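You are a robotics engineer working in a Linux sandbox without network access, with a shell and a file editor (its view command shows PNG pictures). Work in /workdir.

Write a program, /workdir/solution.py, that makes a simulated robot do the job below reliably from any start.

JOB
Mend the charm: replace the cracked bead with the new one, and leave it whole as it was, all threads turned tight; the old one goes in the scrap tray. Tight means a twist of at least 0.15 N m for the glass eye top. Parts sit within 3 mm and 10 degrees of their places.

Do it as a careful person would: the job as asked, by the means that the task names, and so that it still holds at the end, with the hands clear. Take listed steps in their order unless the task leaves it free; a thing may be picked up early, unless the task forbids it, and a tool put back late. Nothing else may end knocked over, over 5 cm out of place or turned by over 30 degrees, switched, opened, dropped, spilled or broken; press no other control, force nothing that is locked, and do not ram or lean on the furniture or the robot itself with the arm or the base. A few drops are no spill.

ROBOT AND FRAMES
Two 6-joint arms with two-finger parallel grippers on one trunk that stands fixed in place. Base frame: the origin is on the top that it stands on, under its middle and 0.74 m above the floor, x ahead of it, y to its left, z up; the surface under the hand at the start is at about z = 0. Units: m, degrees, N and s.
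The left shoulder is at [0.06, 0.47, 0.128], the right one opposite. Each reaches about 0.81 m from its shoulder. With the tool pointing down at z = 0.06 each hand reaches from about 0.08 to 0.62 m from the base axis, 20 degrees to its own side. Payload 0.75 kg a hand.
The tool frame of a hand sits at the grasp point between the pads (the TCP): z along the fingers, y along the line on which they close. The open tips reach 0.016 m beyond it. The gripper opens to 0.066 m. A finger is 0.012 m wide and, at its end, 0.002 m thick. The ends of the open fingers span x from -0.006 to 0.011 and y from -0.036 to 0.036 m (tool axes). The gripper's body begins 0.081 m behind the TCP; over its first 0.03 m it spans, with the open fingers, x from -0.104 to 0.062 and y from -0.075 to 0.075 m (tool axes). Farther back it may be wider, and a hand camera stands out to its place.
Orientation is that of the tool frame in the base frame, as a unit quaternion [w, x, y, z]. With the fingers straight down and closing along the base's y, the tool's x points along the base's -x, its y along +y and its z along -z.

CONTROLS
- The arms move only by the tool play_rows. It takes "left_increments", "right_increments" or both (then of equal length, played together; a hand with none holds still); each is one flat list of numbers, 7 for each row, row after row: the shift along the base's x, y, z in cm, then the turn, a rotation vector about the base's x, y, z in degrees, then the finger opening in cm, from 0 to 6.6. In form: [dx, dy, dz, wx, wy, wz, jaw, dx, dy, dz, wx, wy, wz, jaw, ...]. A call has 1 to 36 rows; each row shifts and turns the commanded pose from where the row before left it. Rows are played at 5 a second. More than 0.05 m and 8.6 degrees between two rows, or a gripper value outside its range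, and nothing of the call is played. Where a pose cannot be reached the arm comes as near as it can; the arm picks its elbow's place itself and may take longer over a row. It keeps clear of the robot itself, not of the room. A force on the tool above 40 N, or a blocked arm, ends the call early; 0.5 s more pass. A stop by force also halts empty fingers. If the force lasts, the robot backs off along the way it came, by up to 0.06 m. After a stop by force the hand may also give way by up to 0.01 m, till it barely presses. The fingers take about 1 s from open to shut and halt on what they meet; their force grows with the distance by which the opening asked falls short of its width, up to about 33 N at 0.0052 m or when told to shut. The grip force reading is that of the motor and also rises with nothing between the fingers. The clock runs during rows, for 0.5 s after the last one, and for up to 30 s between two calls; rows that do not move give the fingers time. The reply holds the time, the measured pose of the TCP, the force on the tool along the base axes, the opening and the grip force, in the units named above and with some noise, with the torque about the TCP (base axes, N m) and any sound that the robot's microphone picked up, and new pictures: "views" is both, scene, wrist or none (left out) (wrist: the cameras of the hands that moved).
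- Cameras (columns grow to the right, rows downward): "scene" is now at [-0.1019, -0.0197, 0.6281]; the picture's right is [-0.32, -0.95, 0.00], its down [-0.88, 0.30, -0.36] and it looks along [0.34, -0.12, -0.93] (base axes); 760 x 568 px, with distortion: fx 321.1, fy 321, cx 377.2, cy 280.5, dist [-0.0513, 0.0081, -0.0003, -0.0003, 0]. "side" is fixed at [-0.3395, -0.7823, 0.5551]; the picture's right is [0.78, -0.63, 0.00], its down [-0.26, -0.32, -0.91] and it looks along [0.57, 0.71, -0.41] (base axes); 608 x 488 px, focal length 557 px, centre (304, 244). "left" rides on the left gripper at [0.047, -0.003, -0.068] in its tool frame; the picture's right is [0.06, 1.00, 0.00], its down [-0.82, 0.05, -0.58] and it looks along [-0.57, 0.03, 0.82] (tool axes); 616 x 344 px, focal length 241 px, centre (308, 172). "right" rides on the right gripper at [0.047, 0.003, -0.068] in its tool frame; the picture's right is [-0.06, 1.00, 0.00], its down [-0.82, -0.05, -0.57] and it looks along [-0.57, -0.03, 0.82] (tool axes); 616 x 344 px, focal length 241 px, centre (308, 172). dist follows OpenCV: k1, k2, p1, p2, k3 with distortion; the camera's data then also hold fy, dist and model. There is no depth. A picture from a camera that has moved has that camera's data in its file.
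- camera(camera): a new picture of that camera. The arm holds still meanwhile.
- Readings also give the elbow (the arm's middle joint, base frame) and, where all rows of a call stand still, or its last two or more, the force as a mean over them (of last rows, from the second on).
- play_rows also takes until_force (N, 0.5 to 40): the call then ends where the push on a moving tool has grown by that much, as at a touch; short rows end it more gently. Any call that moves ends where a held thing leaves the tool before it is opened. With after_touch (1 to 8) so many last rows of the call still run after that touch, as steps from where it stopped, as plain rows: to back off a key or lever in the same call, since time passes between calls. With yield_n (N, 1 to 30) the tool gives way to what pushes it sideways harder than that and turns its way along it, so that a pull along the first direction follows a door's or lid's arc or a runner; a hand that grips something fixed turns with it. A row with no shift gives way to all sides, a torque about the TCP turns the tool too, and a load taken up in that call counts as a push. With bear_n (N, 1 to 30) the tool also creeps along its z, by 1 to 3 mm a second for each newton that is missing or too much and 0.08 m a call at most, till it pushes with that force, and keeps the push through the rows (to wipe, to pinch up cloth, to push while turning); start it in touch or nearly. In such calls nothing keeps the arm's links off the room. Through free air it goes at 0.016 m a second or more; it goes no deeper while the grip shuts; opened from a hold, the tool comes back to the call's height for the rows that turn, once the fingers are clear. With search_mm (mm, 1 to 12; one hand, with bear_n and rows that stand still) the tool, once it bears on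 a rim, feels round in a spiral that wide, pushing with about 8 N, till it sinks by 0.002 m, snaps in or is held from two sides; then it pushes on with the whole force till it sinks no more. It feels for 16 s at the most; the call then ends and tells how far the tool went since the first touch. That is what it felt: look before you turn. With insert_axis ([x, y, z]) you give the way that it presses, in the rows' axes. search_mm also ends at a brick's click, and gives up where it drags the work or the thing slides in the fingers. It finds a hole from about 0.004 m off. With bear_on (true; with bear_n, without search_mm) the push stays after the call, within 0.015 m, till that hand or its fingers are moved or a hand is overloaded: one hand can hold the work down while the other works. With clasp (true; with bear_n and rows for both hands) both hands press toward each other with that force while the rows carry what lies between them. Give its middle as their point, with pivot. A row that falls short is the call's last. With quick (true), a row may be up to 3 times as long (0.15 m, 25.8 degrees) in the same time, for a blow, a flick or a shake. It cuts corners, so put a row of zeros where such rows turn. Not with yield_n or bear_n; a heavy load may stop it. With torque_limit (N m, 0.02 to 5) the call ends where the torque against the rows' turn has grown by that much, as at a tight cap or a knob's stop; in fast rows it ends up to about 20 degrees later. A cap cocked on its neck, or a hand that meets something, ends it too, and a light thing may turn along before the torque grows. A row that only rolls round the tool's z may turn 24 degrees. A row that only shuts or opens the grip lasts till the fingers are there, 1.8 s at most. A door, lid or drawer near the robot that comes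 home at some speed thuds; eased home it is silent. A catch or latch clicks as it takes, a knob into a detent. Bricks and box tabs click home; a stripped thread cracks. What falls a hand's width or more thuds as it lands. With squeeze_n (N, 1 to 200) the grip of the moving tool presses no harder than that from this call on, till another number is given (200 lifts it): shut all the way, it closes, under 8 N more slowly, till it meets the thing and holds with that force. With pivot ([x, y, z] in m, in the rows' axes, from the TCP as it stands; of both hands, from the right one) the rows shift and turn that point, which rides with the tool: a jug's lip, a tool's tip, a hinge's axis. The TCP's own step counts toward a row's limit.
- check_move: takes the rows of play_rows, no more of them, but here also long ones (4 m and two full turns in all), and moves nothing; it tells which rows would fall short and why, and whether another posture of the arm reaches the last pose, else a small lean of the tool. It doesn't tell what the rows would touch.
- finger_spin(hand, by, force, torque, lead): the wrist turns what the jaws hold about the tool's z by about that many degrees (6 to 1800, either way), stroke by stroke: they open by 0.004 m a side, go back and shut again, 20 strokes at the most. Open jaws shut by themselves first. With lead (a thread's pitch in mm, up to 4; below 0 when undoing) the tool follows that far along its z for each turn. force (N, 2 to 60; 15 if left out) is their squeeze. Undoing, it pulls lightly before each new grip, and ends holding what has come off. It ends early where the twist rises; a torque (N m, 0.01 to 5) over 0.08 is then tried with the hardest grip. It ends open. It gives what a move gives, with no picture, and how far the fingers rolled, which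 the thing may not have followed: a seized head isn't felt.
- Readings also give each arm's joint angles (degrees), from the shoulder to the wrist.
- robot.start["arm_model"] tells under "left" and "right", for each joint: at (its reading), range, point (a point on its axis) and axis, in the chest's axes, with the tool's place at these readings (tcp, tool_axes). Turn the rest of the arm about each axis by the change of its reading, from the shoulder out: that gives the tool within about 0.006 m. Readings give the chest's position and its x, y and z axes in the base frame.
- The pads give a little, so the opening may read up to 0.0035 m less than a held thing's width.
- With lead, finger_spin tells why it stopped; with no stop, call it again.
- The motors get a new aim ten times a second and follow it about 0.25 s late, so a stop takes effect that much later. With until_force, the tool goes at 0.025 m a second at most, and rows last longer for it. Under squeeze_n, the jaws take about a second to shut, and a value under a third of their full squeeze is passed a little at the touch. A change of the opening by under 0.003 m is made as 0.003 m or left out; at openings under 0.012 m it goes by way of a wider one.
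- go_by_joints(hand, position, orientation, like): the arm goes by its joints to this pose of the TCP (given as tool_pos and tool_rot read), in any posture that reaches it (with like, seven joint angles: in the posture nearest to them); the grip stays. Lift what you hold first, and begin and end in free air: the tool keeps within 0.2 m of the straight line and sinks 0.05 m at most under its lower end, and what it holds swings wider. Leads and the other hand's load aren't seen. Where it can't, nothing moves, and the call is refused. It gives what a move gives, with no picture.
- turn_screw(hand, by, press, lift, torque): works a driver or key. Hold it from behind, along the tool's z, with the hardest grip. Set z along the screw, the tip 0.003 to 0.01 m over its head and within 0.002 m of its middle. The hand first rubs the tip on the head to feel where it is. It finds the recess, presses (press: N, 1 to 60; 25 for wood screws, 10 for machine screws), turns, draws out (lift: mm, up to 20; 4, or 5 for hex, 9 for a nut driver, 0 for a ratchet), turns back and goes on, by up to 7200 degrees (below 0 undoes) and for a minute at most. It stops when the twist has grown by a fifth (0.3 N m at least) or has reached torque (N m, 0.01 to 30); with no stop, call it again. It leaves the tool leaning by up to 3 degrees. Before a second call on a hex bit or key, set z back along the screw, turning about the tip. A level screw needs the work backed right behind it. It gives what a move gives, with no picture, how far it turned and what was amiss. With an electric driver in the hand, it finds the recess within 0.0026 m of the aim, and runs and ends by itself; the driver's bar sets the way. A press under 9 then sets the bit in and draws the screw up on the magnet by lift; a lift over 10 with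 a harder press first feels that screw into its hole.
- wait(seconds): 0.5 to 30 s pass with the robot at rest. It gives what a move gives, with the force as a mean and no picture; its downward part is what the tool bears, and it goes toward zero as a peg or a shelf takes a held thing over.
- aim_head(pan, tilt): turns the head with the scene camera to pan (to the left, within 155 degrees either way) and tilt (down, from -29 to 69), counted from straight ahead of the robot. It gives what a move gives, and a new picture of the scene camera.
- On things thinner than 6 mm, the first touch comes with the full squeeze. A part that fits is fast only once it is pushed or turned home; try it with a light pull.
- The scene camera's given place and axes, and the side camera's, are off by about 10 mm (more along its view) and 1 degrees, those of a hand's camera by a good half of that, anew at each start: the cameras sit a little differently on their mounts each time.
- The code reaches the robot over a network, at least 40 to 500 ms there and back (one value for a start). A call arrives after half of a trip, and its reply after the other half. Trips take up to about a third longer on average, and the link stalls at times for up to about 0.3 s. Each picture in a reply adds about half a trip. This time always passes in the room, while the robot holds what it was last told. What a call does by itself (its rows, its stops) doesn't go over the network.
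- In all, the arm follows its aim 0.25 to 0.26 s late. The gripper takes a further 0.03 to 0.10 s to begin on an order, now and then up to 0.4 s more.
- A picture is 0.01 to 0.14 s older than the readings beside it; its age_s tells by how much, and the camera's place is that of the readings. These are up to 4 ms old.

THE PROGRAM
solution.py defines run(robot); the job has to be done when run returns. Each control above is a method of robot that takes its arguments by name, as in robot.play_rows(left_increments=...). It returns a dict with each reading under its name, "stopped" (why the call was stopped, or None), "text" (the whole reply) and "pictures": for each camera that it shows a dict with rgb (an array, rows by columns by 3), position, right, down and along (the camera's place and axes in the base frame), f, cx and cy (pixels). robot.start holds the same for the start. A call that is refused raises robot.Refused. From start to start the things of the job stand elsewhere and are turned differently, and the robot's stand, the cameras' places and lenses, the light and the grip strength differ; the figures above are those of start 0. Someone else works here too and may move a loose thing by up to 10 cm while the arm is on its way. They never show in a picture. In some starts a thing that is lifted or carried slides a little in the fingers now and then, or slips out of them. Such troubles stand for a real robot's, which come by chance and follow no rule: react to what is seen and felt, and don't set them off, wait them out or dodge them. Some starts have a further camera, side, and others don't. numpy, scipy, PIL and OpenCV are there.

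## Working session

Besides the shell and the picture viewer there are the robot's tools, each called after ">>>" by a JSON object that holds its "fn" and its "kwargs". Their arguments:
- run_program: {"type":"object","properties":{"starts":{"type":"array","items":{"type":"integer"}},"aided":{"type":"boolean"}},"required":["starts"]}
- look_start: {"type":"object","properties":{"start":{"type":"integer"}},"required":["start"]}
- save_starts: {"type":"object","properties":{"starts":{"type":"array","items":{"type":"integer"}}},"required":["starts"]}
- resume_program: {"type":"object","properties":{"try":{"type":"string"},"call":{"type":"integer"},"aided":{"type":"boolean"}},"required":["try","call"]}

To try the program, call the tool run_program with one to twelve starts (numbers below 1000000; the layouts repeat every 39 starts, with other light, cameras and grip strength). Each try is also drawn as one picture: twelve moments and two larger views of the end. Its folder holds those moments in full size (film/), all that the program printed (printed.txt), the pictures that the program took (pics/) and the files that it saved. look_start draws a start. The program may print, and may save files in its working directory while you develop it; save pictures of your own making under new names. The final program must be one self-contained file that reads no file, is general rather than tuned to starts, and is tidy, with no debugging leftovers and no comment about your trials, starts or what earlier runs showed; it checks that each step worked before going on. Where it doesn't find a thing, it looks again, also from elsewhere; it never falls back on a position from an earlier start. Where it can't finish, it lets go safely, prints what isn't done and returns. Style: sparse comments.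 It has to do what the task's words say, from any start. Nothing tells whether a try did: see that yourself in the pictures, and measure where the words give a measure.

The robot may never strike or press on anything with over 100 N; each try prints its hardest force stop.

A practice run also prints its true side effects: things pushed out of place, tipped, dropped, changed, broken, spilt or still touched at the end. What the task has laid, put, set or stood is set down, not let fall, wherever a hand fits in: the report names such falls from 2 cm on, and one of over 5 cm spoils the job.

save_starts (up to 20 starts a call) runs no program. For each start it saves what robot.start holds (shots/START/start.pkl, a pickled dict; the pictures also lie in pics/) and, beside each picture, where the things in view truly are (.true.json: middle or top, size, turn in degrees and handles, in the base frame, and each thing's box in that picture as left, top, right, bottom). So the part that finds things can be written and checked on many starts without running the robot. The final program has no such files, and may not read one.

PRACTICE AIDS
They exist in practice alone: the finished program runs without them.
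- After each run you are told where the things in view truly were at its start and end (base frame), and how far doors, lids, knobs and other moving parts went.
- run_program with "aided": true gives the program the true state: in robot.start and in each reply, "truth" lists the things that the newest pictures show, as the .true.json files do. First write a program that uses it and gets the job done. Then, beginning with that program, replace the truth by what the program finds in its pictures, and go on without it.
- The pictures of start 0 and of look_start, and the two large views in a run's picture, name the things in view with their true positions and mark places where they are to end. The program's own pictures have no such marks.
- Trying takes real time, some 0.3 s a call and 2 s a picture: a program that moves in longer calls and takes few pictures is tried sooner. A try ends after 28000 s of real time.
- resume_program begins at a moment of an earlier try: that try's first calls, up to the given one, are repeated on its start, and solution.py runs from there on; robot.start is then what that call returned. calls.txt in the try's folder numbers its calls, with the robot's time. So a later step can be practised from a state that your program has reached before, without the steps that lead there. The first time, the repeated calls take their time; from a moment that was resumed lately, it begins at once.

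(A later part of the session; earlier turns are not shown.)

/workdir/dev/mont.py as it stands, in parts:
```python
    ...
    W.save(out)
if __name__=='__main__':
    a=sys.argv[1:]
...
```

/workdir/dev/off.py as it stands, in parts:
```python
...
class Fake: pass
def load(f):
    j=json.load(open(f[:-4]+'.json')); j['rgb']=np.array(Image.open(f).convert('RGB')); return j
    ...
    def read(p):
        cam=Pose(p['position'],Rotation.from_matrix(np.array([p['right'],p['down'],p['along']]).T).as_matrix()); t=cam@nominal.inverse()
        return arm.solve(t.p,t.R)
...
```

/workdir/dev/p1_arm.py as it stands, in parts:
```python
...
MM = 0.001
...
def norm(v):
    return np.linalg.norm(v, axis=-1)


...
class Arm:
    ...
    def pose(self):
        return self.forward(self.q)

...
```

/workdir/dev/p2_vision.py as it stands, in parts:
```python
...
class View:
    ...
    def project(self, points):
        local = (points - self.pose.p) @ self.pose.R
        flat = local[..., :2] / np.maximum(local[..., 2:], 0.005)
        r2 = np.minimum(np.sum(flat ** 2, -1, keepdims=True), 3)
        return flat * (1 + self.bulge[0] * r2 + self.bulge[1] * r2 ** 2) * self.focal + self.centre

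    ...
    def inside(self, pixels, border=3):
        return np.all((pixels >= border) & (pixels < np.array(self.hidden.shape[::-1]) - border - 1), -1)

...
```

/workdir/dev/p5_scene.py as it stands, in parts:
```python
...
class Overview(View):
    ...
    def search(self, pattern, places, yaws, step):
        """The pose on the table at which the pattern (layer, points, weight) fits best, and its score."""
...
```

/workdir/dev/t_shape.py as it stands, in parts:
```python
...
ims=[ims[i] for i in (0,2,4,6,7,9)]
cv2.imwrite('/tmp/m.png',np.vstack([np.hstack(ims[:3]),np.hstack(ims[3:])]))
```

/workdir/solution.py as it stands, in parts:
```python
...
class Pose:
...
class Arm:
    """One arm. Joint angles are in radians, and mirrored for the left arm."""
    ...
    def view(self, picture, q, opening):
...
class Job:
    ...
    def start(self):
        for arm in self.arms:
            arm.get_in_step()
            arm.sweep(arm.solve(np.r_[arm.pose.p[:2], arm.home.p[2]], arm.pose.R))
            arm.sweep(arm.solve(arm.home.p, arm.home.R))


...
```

>>> {"fn": "run_program", "kwargs": {"starts": [0,5,1,6,8,17,34,35], "aided": true}}

```text
start 0: the program ran to its end; ended at 517 s after 315 calls; force stops 0; side effects: none; picture: runs/017_start0/film.png
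truly, at the start (base frame, m): charm foot middle [0.137, 0.022, 0.074], turned -89.0 degrees; amethyst bead middle [0.137, 0.022, 0.044], turned -89.0 degrees; brass spacer middle [0.137, 0.022, 0.065], turned -89.0 degrees; new bead middle [0.026, -0.31, 0.027], turned 138.0 degrees; white spacer middle [0.137, 0.022, 0.106], turned -89.0 degrees; carnelian bead middle [0.137, 0.022, 0.125], turned -89.0 degrees; glass eye top middle [0.137, 0.022, 0.167], turned -89.0 degrees; cracked bead middle [0.137, 0.022, 0.085], turned -89.0 degrees; scrap tray top [0.156, 0.185, 0.004], turned -75.0 degrees; sealed bead pot middle [0.45, -0.54, 0.039], turned -90.0 degrees; sealed bead pot middle [0.47, -0.45, 0.039], turned -90.0 degrees; scrap tray middle [0.156, 0.185, 0.013], turned -75.0 degrees; sealed bead pot middle [0.46, 0.45, 0.039], turned -90.0 degrees; leaflet middle [0.344, -0.014, 0.133], turned -90.0 degrees
truly, at the end (base frame, m): charm foot middle [0.135, 0.021, 0.074], turned -87.0 degrees; amethyst bead middle [0.135, 0.021, 0.044], turned -87.0 degrees; brass spacer middle [0.135, 0.021, 0.065], turned -87.0 degrees; new bead middle [0.135, 0.021, 0.086], turned 125.0 degrees; white spacer middle [-0.064, 0.171, 0.006], turned -125.0 degrees; carnelian bead middle [0.007, 0.199, 0.012], turned -9.0 degrees; glass eye top middle [0.039, 0.13, 0.03], turned 20.0 degrees; cracked bead middle [0.159, 0.18, 0.019], turned -48.0 degrees; scrap tray top [0.156, 0.185, 0.004], turned -75.0 degrees; scrap tray middle [0.156, 0.185, 0.013], turned -75.0 degrees; leaflet middle [0.344, -0.014, 0.133], turned -90.0 degrees; bead peg board middle [0.067, -0.22, 0.011], turned -86.0 degrees; sealed bead pot middle [0.45, -0.54, 0.039], turned -90.0 degrees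; sealed bead pot middle [0.47, -0.45, 0.039], turned -90.0 degrees
T 278 the white spacer can't be gripped where it is
T 285 the white spacer has moved
T 292 something is in the way at the white spacer
T 296 there is no free way
T 301 the white spacer can't be gripped where it is
T 306 the white spacer can't be gripped where it is
T 309 the white spacer can't be gripped where it is
T 312 the white spacer can't be gripped where it is
T 315 the white spacer can't be gripped where it is
END checked False troubles 9 clock 516.5 calls 315

start 5: the program ran to its end; ended at 582 s after 310 calls; force stops 0; side effects: wj charm cracked is still touched; picture: runs/017_start5/film.png
truly, at the start (base frame, m): charm foot middle [0.154, -0.002, 0.074], turned -90.0 degrees; amethyst bead middle [0.154, -0.002, 0.044], turned -90.0 degrees; brass spacer middle [0.154, -0.002, 0.065], turned -90.0 degrees; new bead middle [0.19, -0.098, 0.015], turned 134.0 degrees; white spacer middle [0.154, -0.002, 0.106], turned -90.0 degrees; carnelian bead middle [0.154, -0.002, 0.125], turned -90.0 degrees; glass eye top middle [0.154, -0.002, 0.167], turned -90.0 degrees; cracked bead middle [0.154, -0.002, 0.085], turned -90.0 degrees; scrap tray top [0.132, 0.188, 0.004], turned -63.0 degrees; scrap tray middle [0.132, 0.188, 0.013], turned -63.0 degrees; sealed bead pot middle [0.5, -0.54, 0.039], turned -90.0 degrees; sealed bead pot middle [0.52, -0.45, 0.039], turned -90.0 degrees; leaflet middle [0.431, -0.108, 0.133], turned -78.0 degrees; sealed bead pot middle [0.51, 0.45, 0.039], turned -90.0 degrees
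truly, at the end (base frame, m): charm foot middle [0.152, -0.008, 0.074], turned -88.0 degrees; amethyst bead middle [0.152, -0.008, 0.044], turned -88.0 degrees; brass spacer middle [0.153, -0.008, 0.065], turned -88.0 degrees; new bead middle [0.19, -0.098, 0.015], turned 134.0 degrees; white spacer middle [0.264, -0.238, 0.006], turned -97.0 degrees; carnelian bead middle [0.191, -0.195, 0.013], turned -107.0 degrees; glass eye top middle [0.265, -0.147, 0.03], turned -29.0 degrees; cracked bead middle [0.129, 0.194, 0.103], turned -113.0 degrees; scrap tray top [0.132, 0.188, 0.004], turned -63.0 degrees; scrap tray middle [0.132, 0.188, 0.013], turned -63.0 degrees; sealed bead pot middle [0.5, -0.54, 0.039], turned -90.0 degrees; sealed bead pot middle [0.52, -0.45, 0.039], turned -90.0 degrees; bead peg board middle [0.048, -0.171, 0.011], turned -79.0 degrees; leaflet middle [0.431, -0.108, 0.133], turned -78.0 degrees
T 222 the tray is not where it was
T 231 the tray is not where it was
T 240 the tray is not where it was
T 249 the tray is not where it was
T 255 the tray is not where it was
T 260 the cracked bead has slipped out of the fingers
T 277 the cracked bead has slipped out of the fingers
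T 301 the tray is not where it was
T 310 the tray is not where it was
END checked False troubles 9 clock 581.4 calls 310

start 1: the program ran to its end; ended at 747 s after 531 calls; force stops 0; side effects: none; picture: runs/017_start1/film.png
truly, at the start (base frame, m): charm foot middle [0.129, -0.046, 0.074], turned -138.0 degrees; amethyst bead middle [0.129, -0.046, 0.044], turned -138.0 degrees; brass spacer middle [0.129, -0.046, 0.065], turned -138.0 degrees; new bead middle [-0.017, -0.233, 0.016], turned 100.0 degrees; white spacer middle [0.129, -0.046, 0.106], turned -138.0 degrees; carnelian bead middle [0.129, -0.046, 0.125], turned -138.0 degrees; glass eye top middle [0.129, -0.046, 0.167], turned -138.0 degrees; cracked bead middle [0.129, -0.046, 0.085], turned -138.0 degrees; scrap tray top [0.127, 0.149, 0.004], turned -55.0 degrees; leaflet middle [0.484, -0.108, 0.133], turned -92.0 degrees; scrap tray middle [0.127, 0.149, 0.013], turned -55.0 degrees; bead peg board middle [0.086, -0.264, 0.011], turned -92.0 degrees
truly, at the end (base frame, m): charm foot middle [0.128, -0.049, 0.074], turned -133.0 degrees; amethyst bead middle [0.128, -0.049, 0.044], turned -133.0 degrees; brass spacer middle [0.128, -0.049, 0.065], turned -133.0 degrees; new bead middle [0.128, -0.049, 0.086], turned -91.0 degrees; white spacer middle [-0.041, -0.119, 0.006], turned 56.0 degrees; carnelian bead middle [0.322, -0.125, 0.013], turned -163.0 degrees; glass eye top middle [0.231, -0.156, 0.03], turned -20.0 degrees; cracked bead middle [0.127, 0.16, 0.019], turned -134.0 degrees; scrap tray top [0.127, 0.149, 0.004], turned -55.0 degrees; bead peg board middle [0.086, -0.264, 0.011], turned -92.0 degrees; scrap tray middle [0.127, 0.149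, 0.013], turned -55.0 degrees; leaflet middle [0.484, -0.108, 0.133], turned -92.0 degrees; sealed bead pot middle [0.51, 0.4, 0.039], turned -90.0 degrees
T 246 the new bead has slipped out of the fingers
T 298 something is in the way at the white spacer
T 305 something is in the way at the white spacer
T 516 the white spacer can't be gripped where it is
T 519 the white spacer can't be gripped where it is
T 522 the white spacer can't be gripped where it is
T 525 the white spacer can't be gripped where it is
T 528 the white spacer can't be gripped where it is
T 531 the white spacer can't be gripped where it is
END checked False troubles 9 clock 746.9 calls 531

start 6: the program ran to its end; ended at 670 s after 373 calls; force stops 0; side effects: wj charm cracked is still touched; picture: runs/017_start6/film.png
truly, at the start (base frame, m): charm foot middle [0.216, -0.04, 0.074], turned -103.0 degrees; amethyst bead middle [0.216, -0.04, 0.044], turned -103.0 degrees; brass spacer middle [0.216, -0.04, 0.065], turned -103.0 degrees; new bead middle [-0.006, -0.342, 0.016], turned 52.0 degrees; white spacer middle [0.216, -0.04, 0.106], turned -103.0 degrees; carnelian bead middle [0.216, -0.04, 0.125], turned -103.0 degrees; glass eye top middle [0.216, -0.04, 0.167], turned -103.0 degrees; cracked bead middle [0.216, -0.04, 0.085], turned -103.0 degrees; scrap tray top [0.215, 0.202, 0.004], turned -93.0 degrees; leaflet middle [0.416, 0.05, 0.133], turned -85.0 degrees; scrap tray middle [0.215, 0.202, 0.013], turned -93.0 degrees; bead peg board middle [0.099, -0.259, 0.011], turned -95.0 degrees
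truly, at the end (base frame, m): charm foot middle [0.216, -0.04, 0.074], turned -99.0 degrees; amethyst bead middle [0.216, -0.04, 0.044], turned -99.0 degrees; brass spacer middle [0.216, -0.04, 0.065], turned -99.0 degrees; new bead middle [-0.006, -0.342, 0.016], turned 52.0 degrees; white spacer middle [0.239, -0.224, 0.006], turned -119.0 degrees; carnelian bead middle [0.114, -0.104, 0.013], turned 11.0 degrees; glass eye top middle [0.27, -0.147, 0.03], turned -10.0 degrees; cracked bead middle [0.282, 0.466, 0.321], turned -160.0 degrees; scrap tray top [0.215, 0.202, 0.004], turned -93.0 degrees; sealed bead pot middle [0.51, 0.45, 0.039], turned -90.0 degrees; sealed bead pot middle [0.5, -0.54, 0.039], turned -90.0 degrees; sealed bead pot middle [0.52, -0.45, 0.039], turned -90.0 degrees; scrap tray middle [0.215, 0.202, 0.013], turned -93.0 degrees; bead peg board middle [0.099, -0.259, 0.011], turned -95.0 degrees
T 253 the tray is not where it was
T 268 the tray is not where it was
T 283 the tray is not where it was
T 298 the tray is not where it was
T 313 the tray is not where it was
T 328 the tray is not where it was
T 343 the tray is not where it was
T 358 the tray is not where it was
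T 373 the tray is not where it was
END checked False troubles 9 clock 670.1 calls 373

start 8: the program ran to its end; ended at 706 s after 409 calls; force stops 0; side effects: none; picture: runs/017_start8/film.png
truly, at the start (base frame, m): charm foot middle [0.26, -0.168, 0.074], turned -102.0 degrees; amethyst bead middle [0.26, -0.168, 0.044], turned -102.0 degrees; brass spacer middle [0.26, -0.168, 0.065], turned -102.0 degrees; new bead middle [0.248, -0.314, 0.015], turned -76.0 degrees; white spacer middle [0.26, -0.168, 0.106], turned -102.0 degrees; carnelian bead middle [0.26, -0.168, 0.125], turned -102.0 degrees; glass eye top middle [0.26, -0.168, 0.167], turned -102.0 degrees; cracked bead middle [0.26, -0.168, 0.085], turned -102.0 degrees; scrap tray top [0.209, -0.022, 0.004], turned 16.0 degrees; sealed bead pot middle [0.47, -0.5, 0.039], turned -90.0 degrees; sealed bead pot middle [0.45, -0.59, 0.039], turned -90.0 degrees; sealed bead pot middle [0.46, 0.4, 0.039], turned -90.0 degrees; leaflet middle [0.435, -0.142, 0.133], turned -88.0 degrees
truly, at the end (base frame, m): charm foot middle [0.258, -0.17, 0.074], turned -101.0 degrees; amethyst bead middle [0.258, -0.17, 0.044], turned -101.0 degrees; brass spacer middle [0.258, -0.17, 0.065], turned -101.0 degrees; new bead middle [0.259, -0.17, 0.086], turned -56.0 degrees; white spacer middle [0.319, -0.423, 0.006], turned -96.0 degrees; carnelian bead middle [0.11, -0.157, 0.013], turned -71.0 degrees; glass eye top middle [0.152, -0.217, 0.03], turned -30.0 degrees; cracked bead middle [0.206, -0.012, 0.019], turned -93.0 degrees; scrap tray top [0.209, -0.022, 0.004], turned 16.0 degrees; sealed bead pot middle [0.47, -0.5, 0.039], turned -90.0 degrees; sealed bead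 pot middle [0.45, -0.59, 0.039], turned -90.0 degrees; leaflet middle [0.435, -0.142, 0.133], turned -88.0 degrees; sealed bead pot middle [0.46, 0.4, 0.039], turned -90.0 degrees; bead peg board middle [0.008, -0.214, 0.011], turned -62.0 degrees; scrap tray middle [0.209, -0.022, 0.013], turned 16.0 degrees; sealed bead pot middle [0.46, -0.84, 0.039], turned -90.0 degrees
T 287 the white spacer can't be gripped where it is
T 291 the white spacer can't be gripped where it is
T 295 the white spacer can't be gripped where it is
T 307 the white spacer is not where it was
T 358 something is in the way at the white spacer
T 388 the white spacer has moved
T 395 the white spacer has moved
T 402 the white spacer has moved
T 409 the white spacer has moved
END checked False troubles 9 clock 705.6 calls 409

start 17: the program ran to its end; ended at 492 s after 298 calls; force stops 0; side effects: wj charm cracked is still touched; picture: runs/017_start17/film.png
truly, at the start (base frame, m): charm foot middle [0.089, 0.187, 0.074], turned -100.0 degrees; amethyst bead middle [0.089, 0.187, 0.044], turned -100.0 degrees; brass spacer middle [0.089, 0.187, 0.065], turned -100.0 degrees; new bead middle [0.124, 0.001, 0.015], turned 77.0 degrees; white spacer middle [0.089, 0.187, 0.106], turned -100.0 degrees; carnelian bead middle [0.089, 0.187, 0.125], turned -100.0 degrees; glass eye top middle [0.089, 0.187, 0.167], turned -100.0 degrees; cracked bead middle [0.089, 0.187, 0.085], turned -100.0 degrees; scrap tray top [0.228, 0.149, 0.004], turned -76.0 degrees; sealed bead pot middle [0.5, -0.44, 0.039], turned -90.0 degrees; leaflet middle [0.415, 0.135, 0.133], turned -93.0 degrees; sealed bead pot middle [0.52, -0.35, 0.039], turned -90.0 degrees; sealed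 bead pot middle [0.51, 0.55, 0.039], turned -90.0 degrees; scrap tray middle [0.228, 0.149, 0.013], turned -76.0 degrees; sealed bead pot middle [0.51, -0.69, 0.039], turned -90.0 degrees
truly, at the end (base frame, m): charm foot middle [0.089, 0.188, 0.074], turned -99.0 degrees; amethyst bead middle [0.089, 0.188, 0.044], turned -99.0 degrees; brass spacer middle [0.089, 0.188, 0.065], turned -99.0 degrees; new bead middle [0.124, 0.001, 0.015], turned 77.0 degrees; white spacer middle [0.236, 0.32, 0.032], turned -51.0 degrees; carnelian bead middle [0.234, 0.321, 0.013], turned -55.0 degrees; glass eye top middle [-0.026, 0.209, 0.03], turned 39.0 degrees; cracked bead middle [0.264, 0.472, 0.323], turned -11.0 degrees; scrap tray top [0.228, 0.149, 0.004], turned -76.0 degrees; sealed bead pot middle [0.5, -0.44, 0.039], turned -90.0 degrees; sealed bead pot middle [0.51, 0.55, 0.039], turned -90.0 degrees; sealed bead pot middle [0.52, -0.35, 0.039], turned -90.0 degrees; sealed bead pot middle [0.51, -0.69, 0.039], turned -90.0 degrees; leaflet middle [0.415, 0.135, 0.133], turned -93.0 degrees
T 231 the tray is not where it was
T 240 the tray is not where it was
T 248 the tray is not where it was
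T 256 the tray is not where it was
T 265 the tray is not where it was
T 273 the tray is not where it was
T 282 the tray is not where it was
T 290 the tray is not where it was
T 298 the tray is not where it was
END checked False troubles 9 clock 492.3 calls 298

start 34: the program ran to its end; ended at 744 s after 431 calls; force stops 0; side effects: wj charm white is still touched; picture: runs/017_start34/film.png
truly, at the start (base frame, m): charm foot middle [0.17, 0.002, 0.074], turned -107.0 degrees; amethyst bead middle [0.17, 0.002, 0.044], turned -107.0 degrees; brass spacer middle [0.17, 0.002, 0.065], turned -107.0 degrees; new bead middle [0.346, -0.277, 0.016], turned 143.0 degrees; white spacer middle [0.17, 0.002, 0.106], turned -107.0 degrees; carnelian bead middle [0.17, 0.002, 0.125], turned -107.0 degrees; glass eye top middle [0.17, 0.002, 0.167], turned -107.0 degrees; cracked bead middle [0.17, 0.002, 0.085], turned -107.0 degrees; scrap tray top [0.138, 0.155, 0.004], turned -102.0 degrees; leaflet middle [0.422, -0.048, 0.133], turned -97.0 degrees; scrap tray middle [0.138, 0.155, 0.013], turned -102.0 degrees; bead peg board middle [0.149, -0.249, 0.011], turned -64.0 degrees; sealed bead pot middle [0.51, 0.45, 0.039], turned -90.0 degrees
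truly, at the end (base frame, m): charm foot middle [0.169, 0.001, 0.074], turned -102.0 degrees; amethyst bead middle [0.169, 0.001, 0.044], turned -102.0 degrees; brass spacer middle [0.169, 0.001, 0.065], turned -102.0 degrees; new bead middle [0.169, 0.0, 0.086], turned -123.0 degrees; white spacer middle [0.079, -0.106, 0.055], turned -48.0 degrees; carnelian bead middle [0.275, 0.099, 0.013], turned -81.0 degrees; glass eye top middle [0.233, -0.094, 0.03], turned -122.0 degrees; cracked bead middle [0.142, 0.163, 0.019], turned -102.0 degrees; scrap tray top [0.138, 0.155, 0.004], turned -102.0 degrees; bead peg board middle [0.149, -0.249, 0.011], turned -64.0 degrees; scrap tray middle [0.138, 0.155, 0.013], turned -102.0 degrees; leaflet middle [0.422, -0.048, 0.133], turned -97.0 degrees; sealed bead pot middle [0.5, -0.54, 0.039], turned -90.0 degrees; sealed bead pot middle [0.52, -0.45, 0.039], turned -90.0 degrees
T 415 the white spacer can't be gripped where it is
T 431 there is no free way
TROUBLE in back_off the way is out of reach
T 431 there is no free way
TROUBLE in back_off the way is out of reach
T 431 there is no free way
TROUBLE in back_off the way is out of reach
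T 431 there is no free way
TROUBLE in back_off the way is out of reach
T 431 there is no free way
TROUBLE in back_off the way is out of reach
T 431 there is no free way
TROUBLE in back_off the way is out of reach
T 431 there is no free way
TROUBLE in back_off the way is out of reach
T 431 there is no free way
END checked False troubles 9 clock 743.4 calls 431

start 35: the program ran to its end; ended at 597 s after 345 calls; force stops 0; side effects: none; picture: runs/017_start35/film.png
truly, at the start (base frame, m): charm foot middle [0.137, -0.074, 0.074], turned 97.0 degrees; amethyst bead middle [0.137, -0.074, 0.044], turned 97.0 degrees; brass spacer middle [0.137, -0.074, 0.065], turned 97.0 degrees; new bead middle [-0.078, 0.194, 0.016], turned 162.0 degrees; white spacer middle [0.137, -0.074, 0.106], turned 97.0 degrees; carnelian bead middle [0.137, -0.074, 0.125], turned 97.0 degrees; glass eye top middle [0.137, -0.074, 0.167], turned 97.0 degrees; cracked bead middle [0.137, -0.074, 0.085], turned 97.0 degrees; scrap tray top [-0.004, -0.157, 0.004], turned 79.0 degrees
truly, at the end (base frame, m): charm foot middle [0.137, -0.076, 0.074], turned 98.0 degrees; amethyst bead middle [0.137, -0.076, 0.044], turned 98.0 degrees; brass spacer middle [0.137, -0.076, 0.065], turned 98.0 degrees; new bead middle [0.138, -0.076, 0.086], turned 95.0 degrees; white spacer middle [0.108, -0.247, 0.006], turned 98.0 degrees; carnelian bead middle [0.179, -0.276, 0.013], turned 78.0 degrees; glass eye top middle [0.164, -0.185, 0.03], turned 161.0 degrees; cracked bead middle [0.002, -0.16, 0.019], turned 67.0 degrees; scrap tray top [-0.004, -0.157, 0.004], turned 79.0 degrees; scrap tray middle [-0.004, -0.157, 0.013], turned 79.0 degrees; bead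 peg board middle [0.019, 0.177, 0.011], turned 91.0 degrees; leaflet middle [-0.276, -0.035, 0.133], turned 108.0 degrees
T 304 the white spacer has moved
T 307 the white spacer can't be gripped where it is
T 313 the white spacer has moved
T 319 the white spacer has moved
T 328 the white spacer is not where it was
T 336 the white spacer has moved
T 339 the white spacer can't be gripped where it is
T 342 the white spacer can't be gripped where it is
T 345 the white spacer can't be gripped where it is
END checked False troubles 9 clock 596.5 calls 345
```

```bash
cd /workdir; grep -v "^   lower" runs/017_start0/log.txt | cut -c1-190 | sed -n '/call 149/,$p' | head -120
```

```text
(no output)
```

```bash
cd /workdir && cat > dev/looks.py <<'E'
import sys,pickle; sys.path.insert(0,'/workdir')
import solution as S
from solution import *
def looks(run):
    out=[]
    with open(f'/workdir/runs/{run}/looks.pkl','rb') as f:
        while True:
            try: out.append(pickle.load(f))
            except EOFError: return out
def mkview(run,L):
    class F: pass
    r=F(); r.start=pickle.load(open('/workdir/shots/%d/start.pkl'%(int(run.split('start')[1])%39 if int(run.split('start')[1])>39 else int(run.split('start')[1])),'rb'))
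    arm=Arm(r,L['side']); arm.camera=Pose(*L['cam'])
    pic=dict(L['pic'],rgb=cv2.imdecode(L['pic']['rgb'],1))
    return arm,arm.view(pic,L['q'],L['opening'])
def sheet(ims,cols,name='/tmp/m.png'):
    ims=list(ims); 
    while len(ims)%cols: ims.append(ims[0]*0)
    cv2.imwrite(name,np.vstack([np.hstack(ims[i:i+cols]) for i in range(0,len(ims),cols)])[...,::-1])
if __name__=='__main__':
    ims=[]
    for a in sys.argv[2:]:
        run,rng=a.split(':'); lo,hi=map(int,(rng+'-'+rng).split('-')[:2])
        for L in looks(run):
            if lo<=L['n']<=hi:
                im=cv2.imdecode(L['pic']['rgb'],1); cv2.putText(im,f"{run[4:]} {L['n']} {L['side']}",(5,15),0,0.5,(255,0,0),1); ims.append(im)
    sheet(ims,int(sys.argv[1])); print(len(ims))
E
python3 dev/looks.py 3 017_start0:274-300
```

```text
7
```

View /tmp/m.png

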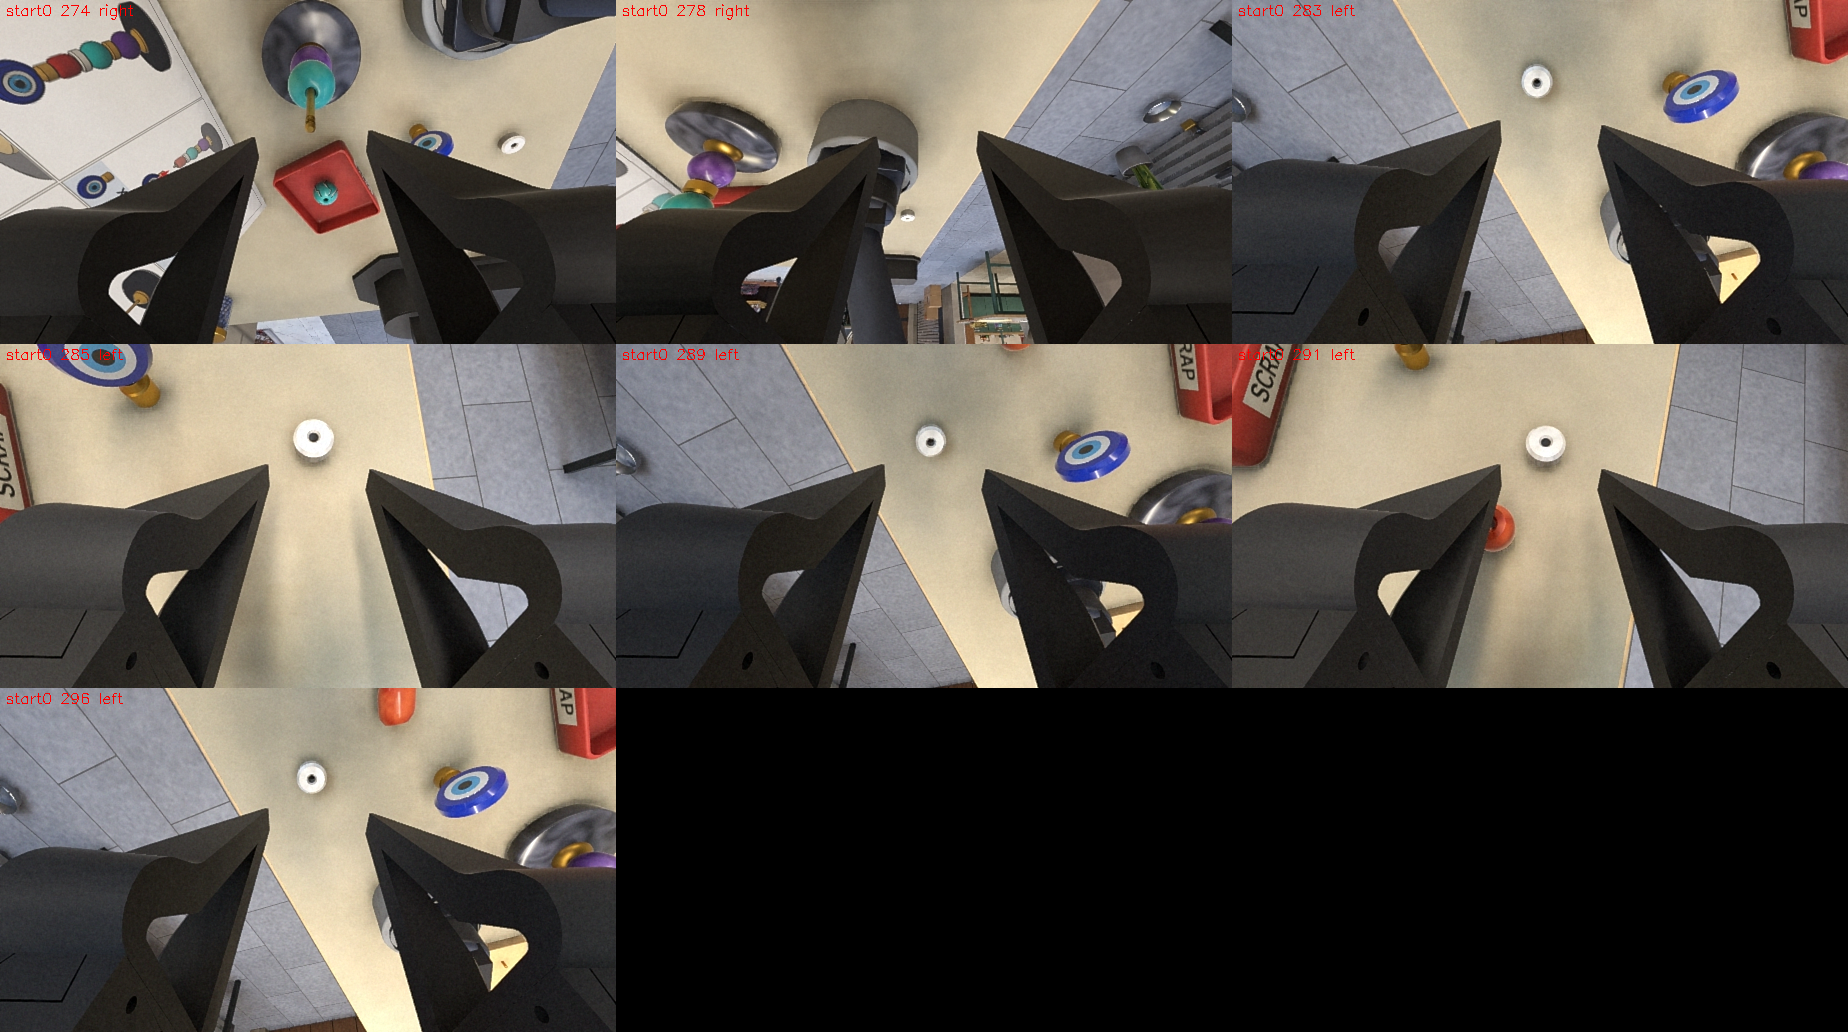

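```bash
cd /workdir && grep -v "^   lower" runs/017_start0/log.txt | cut -c1-190 | awk '/== call 1[45]/{f=1} f' | head -130
```

```text
== call 154 clock 233.40 [('new ', 'table'), ('glas', 'hand')]
park glass eye top left [ 29.8 119.8  47.8] 0.93 0.14
  held glass eye top [ 0.2  0.1 10.7] [-0.5  0.7] 0.97 42.50
set down glass eye top False 0.34 [0.6 1.  4.4]
  see glass eye top 3 0.64 [ 29.3 119.4  36. ] [-0.  0.  1.] 1.43 ([0.039, 0.13, 0.03], 20.0, 0)
== call 165 clock 249.10 [('new ', 'table'), ('glas', 'table')]
grasp carnelian bead left 0.00 0.00
  charm 0 [125.3  14.9   1.4] [ 0.  -0.1] 0.86
  charm 0 [125.8  14.1   1.1] [ 0.  -0.1] 0.86
grip carnelian bead 22.60 [ 0.7 -2.1  0.6]
  held carnelian bead [ 3.1 -0.  11.1] [ 0.1 -0.3] 0.74 22.60
  charm 0 [125.4  15.3   1.4] [-0.  -0.3] 0.90
== call 176 clock 264.80 [('new ', 'table'), ('carn', 'hand'), ('glas', 'table')]
park carnelian bead left [ -0.4 206.9  24.1] 0.36 0.04
  held carnelian bead [ 2.9 -0.  11.3] [ 0.1 -0.3] 0.87 22.60
set down carnelian bead False 1.40 [0.8 2.7 7. ]
  see carnelian bead 3 0.89 [  1.2 210.5  14.8] [-0. -0.  1.] 0.46 ([0.011, 0.219, 0.013], -108.0, 0)
== call 185 clock 277.30 [('new ', 'table'), ('carn', 'table'), ('glas', 'table')]
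grasp white spacer left 0.00 0.00
  charm 0 [125.2  14.7   1.5] [ 0.  -0.1] 0.90
  charm 0 [125.7  13.7   1. ] [ 0. -0.] 0.88
grip white spacer 22.60 [0. 0. 1.]
  held white spacer [ 1.6 -0.2 11.6] [0.3 0.3] 0.86 22.60
  charm 0 [125.3  14.7   1.5] [ 0.1 -0.1] 0.90
== call 196 clock 294.90 [('new ', 'table'), ('whit', 'hand'), ('carn', 'table'), ('glas', 'table')]
park white spacer left [-75.4 163.4  17.6] 0.42 0.05
  held white spacer [ 1.2 -0.2 16.8] [0.3 0.3] 0.89 22.20
set down white spacer False -0.35 [-0.2  0.3  5.5]
  see white spacer 23 0.79 [-52.9 -70.2  12.6] [ 1.   0.3 -0. ] 91.39 ([-0.064, 0.171, 0.006], -125.0, 0)
== call 207 clock 311.10 [('new ', 'table'), ('whit', 'table'), ('carn', 'table'), ('glas', 'table')]
grasp cracked bead left 0.05 0.00
  charm 0 [125.7  15.2   1.7] [ 0.  -0.2] 0.88
  charm 0 [126.2  13.3   0.2] [ 0.  -0.1] 0.91
grip cracked bead 30.30 [ 0.  -0.7  0.3]
  held cracked bead [ 4.1 -0.   7.8] [-0.2 -0.2] 0.85 30.30
  charm 0 [125.6  15.1   1.2] [ 0.1 -0.2] 0.85
== call 218 clock 334.20 [('crac', 'hand'), ('new ', 'table'), ('whit', 'table'), ('carn', 'table'), ('glas', 'table')]
  held cracked bead [3.9 0.1 8.1] [ 0.  -0.3] 0.93 30.30
tray [0.2 0.2 0. ] 108.44 0.64
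  held cracked bead [4.1 0.  7.9] [-0.1  0.4] 0.94 30.30
tray [0.2 0.2 0. ] 112.27 0.61
set down cracked bead False 1.31 [-0.3  1.8  7.9]
== call 231 clock 353.10 [('crac', 'tray'), ('new ', 'table'), ('whit', 'table'), ('carn', 'table'), ('glas', 'table')]
  see new bead 3 1.22 [  23.5 -309.7   23.7] [-0.  0.  1.] 0.00 ([0.026, -0.31, 0.027], 138.0, 0)
  see new bead 3 1.23 [  23.5 -310.3   27.3] [-0.  0.  1.] 0.00 ([0.026, -0.31, 0.027], 138.0, 0)
bore 0 0 (array([ 0., -0.,  1.]), np.float64(0.2932702507891158))
grasp new bead right 0.27 0.00
  see new bead 3 1.19 [  24.2 -310.6   28.2] [0. 0. 1.] 0.00 ([0.026, -0.31, 0.027], 138.0, 0)
  see new bead 3 1.04 [  23.6 -309.5   28.2] [-0. -0.  1.] 0.00 ([0.026, -0.31, 0.027], 138.0, 0)
grip new bead 29.20 [ 1.2 -1.8 -0.5]
  held new bead [1.1 0.  6. ] [-2.9 -1.5] 1.00 29.20
== call 248 clock 379.60 [('crac', 'tray'), ('new ', 'hand'), ('whit', 'table'), ('carn', 'table'), ('glas', 'table')]
  held new bead [ 1.3 -0.1  5.5] [-1.5 -0.9] 0.90 29.20
  charm 0 [127.3  20.7   2. ] [-0.1 -0.1] 0.89
  held new bead [ 1.2 -0.1  5.7] [-1.5 -0.8] 0.92 29.20
  charm 0 [127.4  20.6   2.7] [-0.  0.] 0.89
  miss [ 1.4 -1.4  4.2] TRUE rel [ -2.    0.  163.5] tilt 2.0 yaw 126 | foot z 0.5 tilt 0.0 yaw -88
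  held new bead [ 1.3 -0.1  5.5] [-1.2 -0.8] 0.94 29.20
  charm 0 [127.1  20.8   2.7] [-0.   0.1] 0.91
  miss [ 0.4 -0.3  1.7] TRUE rel [ -1.   -1.  166.5] tilt 2.0 yaw 127 | foot z 0.5 tilt 0.0 yaw -88
lowered [  0.1   0.1 -10. ] [1.4 6.4 1.4]
set down new bead False -1.36 [-0.5 -0.2  6.5]
  charm 0 [126.4  19.5   2.7] [-0.1  0.1] 0.89
on rod {'brass': 0.31698113679885864, 'foot': 0.8296700119972229, 'teal': 0.9074915051460266, 'violet': 0.6849557757377625} TRUE rel [ 0.   0.  85.5] tilt 0.0 yaw 125 | foot z 0.5 tilt 0.0 y
== call 274 clock 411.10 [('crac', 'tray'), ('whit', 'table'), ('carn', 'table'), ('glas', 'table')]
  see white spacer 25 0.75 [-73.9 158.4   9.9] [ 0.4 -0.9 -0.3] 105.04 ([-0.064, 0.171, 0.006], -125.0, 0)
grasp white spacer right inf 0.00
TROUBLE the white spacer can't be gripped where it is at call 278
== call 279 clock 420.20 [('crac', 'tray'), ('whit', 'table'), ('carn', 'table'), ('glas', 'table')]
  see white spacer 32 0.73 [-75.3 166.7  13.1] [-0.1 -0.9 -0.4] 111.64 ([-0.064, 0.171, 0.006], -125.0, 0)
grasp white spacer left 2.87 44.00
  see white spacer 3 0.93 [-76.9 157.8  10.6] [-0.2 -0.9 -0.3] 106.60 ([-0.064, 0.171, 0.006], -125.0, 0)
TROUBLE the white spacer has moved at call 285
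stop clock: 442.2
left_tool_pos: [-0.0665, 0.238, 0.0743]
left_tool_rot: [-0.293, -0.613, 0.693, -0.239]
left_contact_force: [-3.3, -3.0, -1.7]
left_ft_torque: [-0.13, 0.07, 0.14]
left_opening: 0.0422
left_finger_force: 0.1
left_joint angles: [137.8, -25.9, 0.0, 159.5, -72.6, 27.2, -77.6]
left_elbow: [0. None
== call 287 clock 443.00 [('crac', 'tray'), ('whit', 'table'), ('carn', 'table'), ('glas', 'table')]
  see white spacer 33 0.72 [-75.9 166.6  13.2] [ 0.2 -0.9 -0.4] 113.11 ([-0.064, 0.171, 0.006], -125.0, 0)
grasp white spacer left 1.71 49.00
  see white spacer 3 0.92 [-78.2 161.4   9.1] [ 0.2 -1.  -0.1] 96.41 ([-0.064, 0.171, 0.006], -125.0, 0)
   !! call 292 play_rows stopped in row 12 (left hand): the force on the tool changed by as much as was asked; the commanded pose now lies on the row's line, as far along as the tool got []
stop clock: 460.2
left_tool_pos: [-0.0829, 0.1765, 0.0204]
left_tool_rot: [0.261, 0.691, -0.59, 0.327]
left_contact_force: [-1.9, -2.9, 0.3]
left_ft_torque: [0.16, -0.03, -0.08]
left_opening: 0.0422
left_finger_force: 0.1
left_joint angles: [139.9, 6.4, 0.0, 147.7, -94.4, 41.8, -36.9]
left_elbow: [-0.011 stopped in row 12 (left hand): the force on the tool changed by as much as was asked; the commanded pose now lies on the row's line, as far along as the tool got
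TROUBLE something is in the way at the white spacer at call 292
== call 294 clock 463.90 [('crac', 'tray'), ('whit', 'table'), ('carn', 'table'), ('glas', 'table')]
  see white spacer 33 0.92 [-54.3 -48.6  13.4] [ 1.  -0.2 -0.1] 97.15 ([-0.064, 0.171, 0.006], -125.0, 0)
grasp white spacer left 4.13 49.00
TROUBLE there is no free way at call 296
== call 297 clock 473.30 [('crac', 'tray'), ('whit', 'table'), ('carn', 'table'), ('glas', 'table')]
  see white spacer 16 0.72 [103.3  49.9  13.2] [ 0.4 -0.8 -0.4] 115.98 ([-0.064, 0.171, 0.006], -125.0, 0)
grasp white spacer right inf 0.00
TROUBLE the white spacer can't be gripped where it is at call 301
== call 302 clock 488.80 [('crac', 'tray'), ('whit', 'table'), ('carn', 'table'), ('glas', 'table')]
  see white spacer 17 0.82 [109.1  25.4   8.9] [ 0.9  0.4 -0.1] 94.09 ([-0.064, 0.171, 0.006], -125.0, 0)
grasp white spacer left inf 0.00
TROUBLE the white spacer can't be gripped where it is at call 306
== call 307 clock 503.70 [('crac', 'tray'), ('whit', 'table'), ('carn', 'table'), ('glas', 'table')]
  see white spacer 23 0.81 [112.3  27.7   9.1] [ 0.1 -1.  -0.1] 95.22 ([-0.064, 0.171, 0.006], -125.0, 0)
grasp white spacer left inf 0.00
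TROUBLE the white spacer can't be gripped where it is at call 309
== call 310 clock 508.60 [('crac', 'tray'), ('whit', 'table'), ('carn', 'table'), ('glas', 'table')]
  see white spacer 13 0.89 [111.6  24.7   8.2] [ 1. -0.  0.] 88.77 ([-0.064, 0.171, 0.006], -125.0, 0)
grasp white spacer left inf 0.00
TROUBLE the white spacer can't be gripped where it is at call 312
== call 313 clock 514.40 [('crac', 'tray'), ('whit', 'table'), ('carn', 'table'), ('glas', 'table')]
  see white spacer 22 0.77 [112.6  25.2   8.4] [ 1.  -0.1  0. ] 88.21 ([-0.064, 0.171, 0.006], -125.0, 0)
grasp white spacer left inf 0.00
TROUBLE the white spacer can't be gripped where it is at call 315
```

```bash
cd /workdir && cat > dev/t_sp.py <<'E'
import sys,glob; sys.path.insert(0,'/workdir/dev')
from looks import *
def truthof(L,n):
    t=L['truth'] or []; t=t['things'] if isinstance(t,dict) else t
    f=[x for x in t if x['name']==n and 'centre' in x]
    return f[0] if f else None
data=[]
for run in sorted(glob.glob('/workdir/runs/017_*')):
    run=run.split('/')[-1]
    off={}
    for L in looks(run):
        T=truthof(L,'white spacer'); F=truthof(L,'charm foot')
        if T and T['centre'][2]<0.04:
            data.append((run,L,T))
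print(len(data))
print(data[0][2])
pickle.dump(data,open('/tmp/sp.pkl','wb'))
E
python3 dev/t_sp.py; for s in 1 8 34 35; do echo; echo start $s; grep -v "^   lower" runs/017_start$s/log.txt | grep -E "white|TROUB" | grep -v "^==" | cut -c1-150 | head -24; done
```

```text
338
{'name': 'white spacer', 'centre': [-0.065, 0.17, 0.039], 'size': [0.024, 0.024, 0.012], 'yaw': -125.0, 'tilt': 0, 'foot_top_z': [0.033, 0.045]}

start 1
grasp white spacer right 0.00 0.00
grip white spacer 22.70 [ 0.5 -3.2  0. ]
  held white spacer [ 2.1  0.  10.9] [ 0.1 -0.1] 0.75 22.70
park white spacer right [ 211.1 -223.1   16.9] 0.15 0.06
  held white spacer [ 2.2  0.  10.8] [ 0.1 -0.1] 0.90 22.70
set down white spacer False 3.44 [-1.5 -2.4 15.6]
  see white spacer 13 0.93 [ 213.1 -223.4    9. ] [ 0.5  0.7 -0.5] 120.14 ([0.217, -0.23, 0.006], -153.0, 0)
TROUBLE the new bead has slipped out of the fingers at call 246
  see white spacer 3 0.90 [ 212.8 -223.7    7.1] [ 0.5  0.6 -0.6] 127.74 ([0.217, -0.23, 0.006], -153.0, 0)
grasp white spacer right 2.26 20.00
  see white spacer 33 0.83 [ 215.  -222.     8.1] [0.5 0.8 0.2] 78.33 ([0.217, -0.23, 0.006], -153.0, 0)
TROUBLE something is in the way at the white spacer at call 298
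  see white spacer 13 0.94 [ 211.8 -224.5   11.5] [ 0.3  0.7 -0.6] 124.61 ([0.217, -0.23, 0.006], -153.0, 0)
grasp white spacer right 5.50 20.00
  see white spacer 13 0.96 [ 214.9 -221.5    7.8] [0.4 0.9 0.1] 82.55 ([0.217, -0.23, 0.006], -153.0, 0)
TROUBLE something is in the way at the white spacer at call 305
  see white spacer 13 0.86 [ 211.9 -224.7   11.7] [ 0.3  0.8 -0.5] 123.07 ([0.217, -0.23, 0.006], -153.0, 0)
grasp white spacer right 7.03 30.00
  see white spacer 3 1.00 [ 213.6 -222.8    9.4] [ 0.1  0.5 -0.9] 151.52 ([0.217, -0.23, 0.006], -153.0, 0)
  see white spacer 3 0.91 [ 214.5 -222.9    9.5] [ 0.   0.4 -0.9] 158.81 ([0.217, -0.23, 0.006], -153.0, 0)
grip white spacer 22.70 [-0.1 -0.6  2.2]
  held white spacer [ 0.6  0.3 17.4] [ 21.1 -19.6] 0.95 22.70
park white spacer right [ -53.9 -119.8   20.9] 30.18 0.01
  held white spacer [ 0.2  0.3 18. ] [ 21.1 -19.6] 0.93 22.70

start 8
grasp white spacer right 0.00 0.00
grip white spacer 22.40 [-0.8 -0.6  1.6]
  held white spacer [ 3.2 -0.1 13.8] [-0.2  0.1] 0.85 22.40
park white spacer right [ 165.5 -266.9   19.8] 0.18 0.06
  held white spacer [ 3.6  0.1 12.9] [-0.2  0.1] 0.82 22.40
set down white spacer False 3.16 [-2.3 -4.2 14.2]
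  see white spacer 13 0.70 [ 163.6 -270.2    8.5] [-0. -0.  1.] 0.03 ([0.167, -0.278, 0.006], -71.0, 0)
  see white spacer 13 1.00 [ 163.  -271.8   10.4] [ 0.5  0.7 -0.5] 118.51 ([0.167, -0.278, 0.006], -71.0, 0)
grasp white spacer right 2.95 20.00
  see white spacer 13 0.87 [ 162.3 -271.8   10.7] [-0. -0.  1.] 0.33 ([0.167, -0.278, 0.006], -71.0, 0)
  see white spacer 33 0.80 [ 162.7 -270.     9.1] [-0. -0.  1.] 0.51 ([0.167, -0.278, 0.006], -71.0, 0)
grip white spacer 22.70 [-1.8 -3.2  3.8]
  held white spacer [ 1.   0.1 11.4] [-18.7  -0.4] 1.00 22.70
park white spacer right [ 163.7 -272.4   18.1] 19.03 0.03
  held white spacer [ 0.9  0.1 11.6] [-18.7  -0.4] 1.00 22.70
set down white spacer False 2.11 [-2.3 -4.  11.7]
  see white spacer 3 0.87 [ 167.7 -268.9    9.1] [-0. -0.  1.] 0.93 ([0.171, -0.276, 0.006], -66.0, 0)
  see white spacer 33 0.81 [ 247.6 -127.6   15. ] [ 0.  -0.8 -0.6] 125.60 ([0.171, -0.276, 0.006], -66.0, 0)
grasp white spacer right inf 0.00
TROUBLE the white spacer can't be gripped where it is at call 287
  see white spacer 12 0.83 [ 237.2 -145.5   16.1] [ 1.   0.3 -0. ] 91.03 ([0.171, -0.276, 0.006], -66.0, 0)
grasp white spacer right inf 0.00
TROUBLE the white spacer can't be gripped where it is at call 291
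  see white spacer 12 0.75 [-3.6 93.7 15.8] [ 0.3  1.  -0. ] 90.44 ([0.171, -0.276, 0.006], -66.0, 0)

start 34
grasp white spacer right 0.00 0.00
grip white spacer 22.90 [1.1 5.6 1.1]
  held white spacer [-1.5 -0.5 12.7] [-18.3  -2. ] 0.95 22.90
park white spacer right [120.  -80.6  18.4] 18.71 0.29
  held white spacer [-1.3 -0.8 12.4] [-18.3  -2. ] 0.76 22.90
set down white spacer False 1.76 [-0.1 -0.9  5. ]
  see white spacer 12 0.81 [124.3 -75.9   7.5] [ 0. -0.  1.] 0.41 ([0.129, -0.081, 0.006], -84.0, 0)
  see white spacer 13 0.94 [124.1 -77.4  10.9] [ 0.3  0.8 -0.5] 117.76 ([0.129, -0.081, 0.006], -84.0, 0)
grasp white spacer right 3.73 20.00
  see white spacer 13 1.00 [124.9 -74.5   7.9] [ 0. -0.  1.] 0.05 ([0.129, -0.081, 0.006], -84.0, 0)
  see white spacer 3 1.00 [124.7 -74.1   7.3] [0. 0. 1.] 0.42 ([0.129, -0.081, 0.006], -84.0, 0)
grip white spacer 22.90 [0.3 1.5 0.5]
  held white spacer [ 3.5 -0.  12.3] [19.7  0.5] 0.98 22.90
park white spacer right [119.9 -82.5  16.3] 20.14 0.31
  held white spacer [ 3.5  0.  12.2] [19.7  0.5] 0.98 22.90
set down white spacer False 1.40 [ 0.5 -1.8  5.9]
  see white spacer 3 1.00 [123.4 -74.6   7.8] [-0. -0.  1.] 0.60 ([0.129, -0.081, 0.006], -67.0, 0)
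  see white spacer 33 0.96 [123.5 -76.5   8.2] [ 0.4  0.8 -0.5] 119.64 ([0.129, -0.081, 0.006], -67.0, 0)
grasp white spacer right 1.40 44.00
  see white spacer 33 0.71 [125.4 -73.8  11.3] [-0. -0.  1.] 0.39 ([0.129, -0.081, 0.006], -67.0, 0)
  see white spacer 33 0.79 [125.7 -71.9   9.6] [-0. -0.  1.] 0.79 ([0.129, -0.081, 0.006], -67.0, 0)
grip white spacer 22.70 [-0.6 -2.4  1.5]
  held white spacer [ 6.   0.1 13.1] [-39.2  -0.1] 1.00 22.70
park white spacer right [117.8 -79.   19.6] 43.14 0.24

start 35
grasp white spacer right 0.00 0.00
grip white spacer 22.40 [-0.8 -2.6 -0.4]
  held white spacer [ 2.9  0.  11.8] [0.2 0. ] 0.98 22.40
park white spacer right [ 107.3 -238.1   17.8] 0.20 0.09
  held white spacer [ 2.6 -0.  12.8] [0.2 0. ] 0.83 22.40
set down white spacer False 1.45 [-1.3 -4.2 15.1]
  see white spacer 13 0.94 [ 107.2 -239.7    9.5] [ 0.2  0.9 -0.5] 116.78 ([0.108, -0.247, 0.006], 98.0, 0)
  see white spacer 33 0.94 [ 170.1 -161.3   11.3] [-0.  -1.  -0.1] 97.30 ([0.108, -0.247, 0.006], 98.0, 0)
grasp white spacer right 6.76 20.00
  see white spacer 33 0.72 [ 153.6 -153.9    9.7] [ 0.7  0.7 -0. ] 90.73 ([0.108, -0.247, 0.006], 98.0, 0)
TROUBLE the white spacer has moved at call 304
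  see white spacer 21 0.76 [  47.3 -144.4   18.9] [ 0.9 -0.1 -0.5] 118.00 ([0.108, -0.247, 0.006], 98.0, 0)
grasp white spacer right inf 0.00
TROUBLE the white spacer can't be gripped where it is at call 307
  see white spacer 11 0.88 [ 188.  -186.     8.5] [-0.2 -1.  -0. ] 92.37 ([0.108, -0.247, 0.006], 98.0, 0)
grasp white spacer right 7.22 10.00
  see white spacer 20 0.63 [160.4 -84.1  12.2] [ 0.8 -0.6 -0.3] 104.93 ([0.108, -0.247, 0.006], 98.0, 0)
TROUBLE the white spacer has moved at call 313
  see white spacer 23 0.75 [538.4 -71.2  15. ] [0.9 0.5 0. ] 89.17 ([0.108, -0.247, 0.006], 98.0, 0)
grasp white spacer right 3.35 44.00
  see white spacer 8 0.33 [551.8 -75.2  24.5] [0.9 0.5 0.1] 83.58 ([0.108, -0.247, 0.006], 98.0, 0)
TROUBLE the white spacer has moved at call 319
  see white spacer 13 0.39 [446.3  36.   21.1] [0.1 0.9 0.4] 68.60 ([0.108, -0.247, 0.006], 98.0, 0)
  see white spacer 10 0.55 [377.  169.4   6.9] [-0.  0.  1.] 0.03 ([0.108, -0.247, 0.006], 98.0, 0)
```

```bash
cd /workdir && cat > dev/t_sp2.py <<'E'
import sys,glob; sys.path.insert(0,'/workdir/dev')
from looks import *
from t_common import *
data=pickle.load(open('/tmp/sp.pkl','rb'))
ims=[]
for run,L,T in data:
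    if L['held']=='white spacer': continue
    arm,v=mkview(run,L)
    c=np.array(T['centre'])+offset(run,L['side'])
    px=v.project(c); d=norm(c-v.pose.p)
    if not v.inside(px,10) or v.hidden[int(px[1]),int(px[0])] or d>0.24 or (c-v.pose.p)@v.pose.axis<0.03: continue
    r=0.03*241/((c-v.pose.p)@v.pose.axis)
    M=np.array([[r/80,0,px[0]-r],[0,r/80,px[1]-r]])
    im=cv2.warpAffine(v.image.astype(np.uint8),M,(160,160),flags=cv2.INTER_CUBIC|cv2.WARP_INVERSE_MAP)
    cv2.putText(im,f"{run[9:]} {L['n']} {d*1000:.0f} t{T['tilt']}",(2,10),0,0.35,(255,0,0),1); ims.append(im)
print(len(ims)); sheet(ims[::max(1,len(ims)//60)][:66],11)
E
cat > dev/t_common.py <<'E'
from looks import *
import re,functools
@functools.lru_cache(None)
def offset(run,side=None):
    log=open(f'/workdir/runs/{run}/log.txt').read()
    m=re.search(r'  charm \d+ \[\s*(\S+)\s+(\S+)\s+(\S+)\s*\]',log)
    L=[L for L in looks(run) if truthof(L,'charm foot')][0]
    return np.r_[np.array([float(m.group(1)),float(m.group(2))])*MM-truthof(L,'charm foot')['centre'][:2],0.001]
def truthof(L,n):
    t=L['truth'] or []; t=t['things'] if isinstance(t,dict) else t
    f=[x for x in t if x['name']==n and 'centre' in x]
    return f[0] if f else None
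E
python3 dev/t_sp2.py
```

```text
113
```

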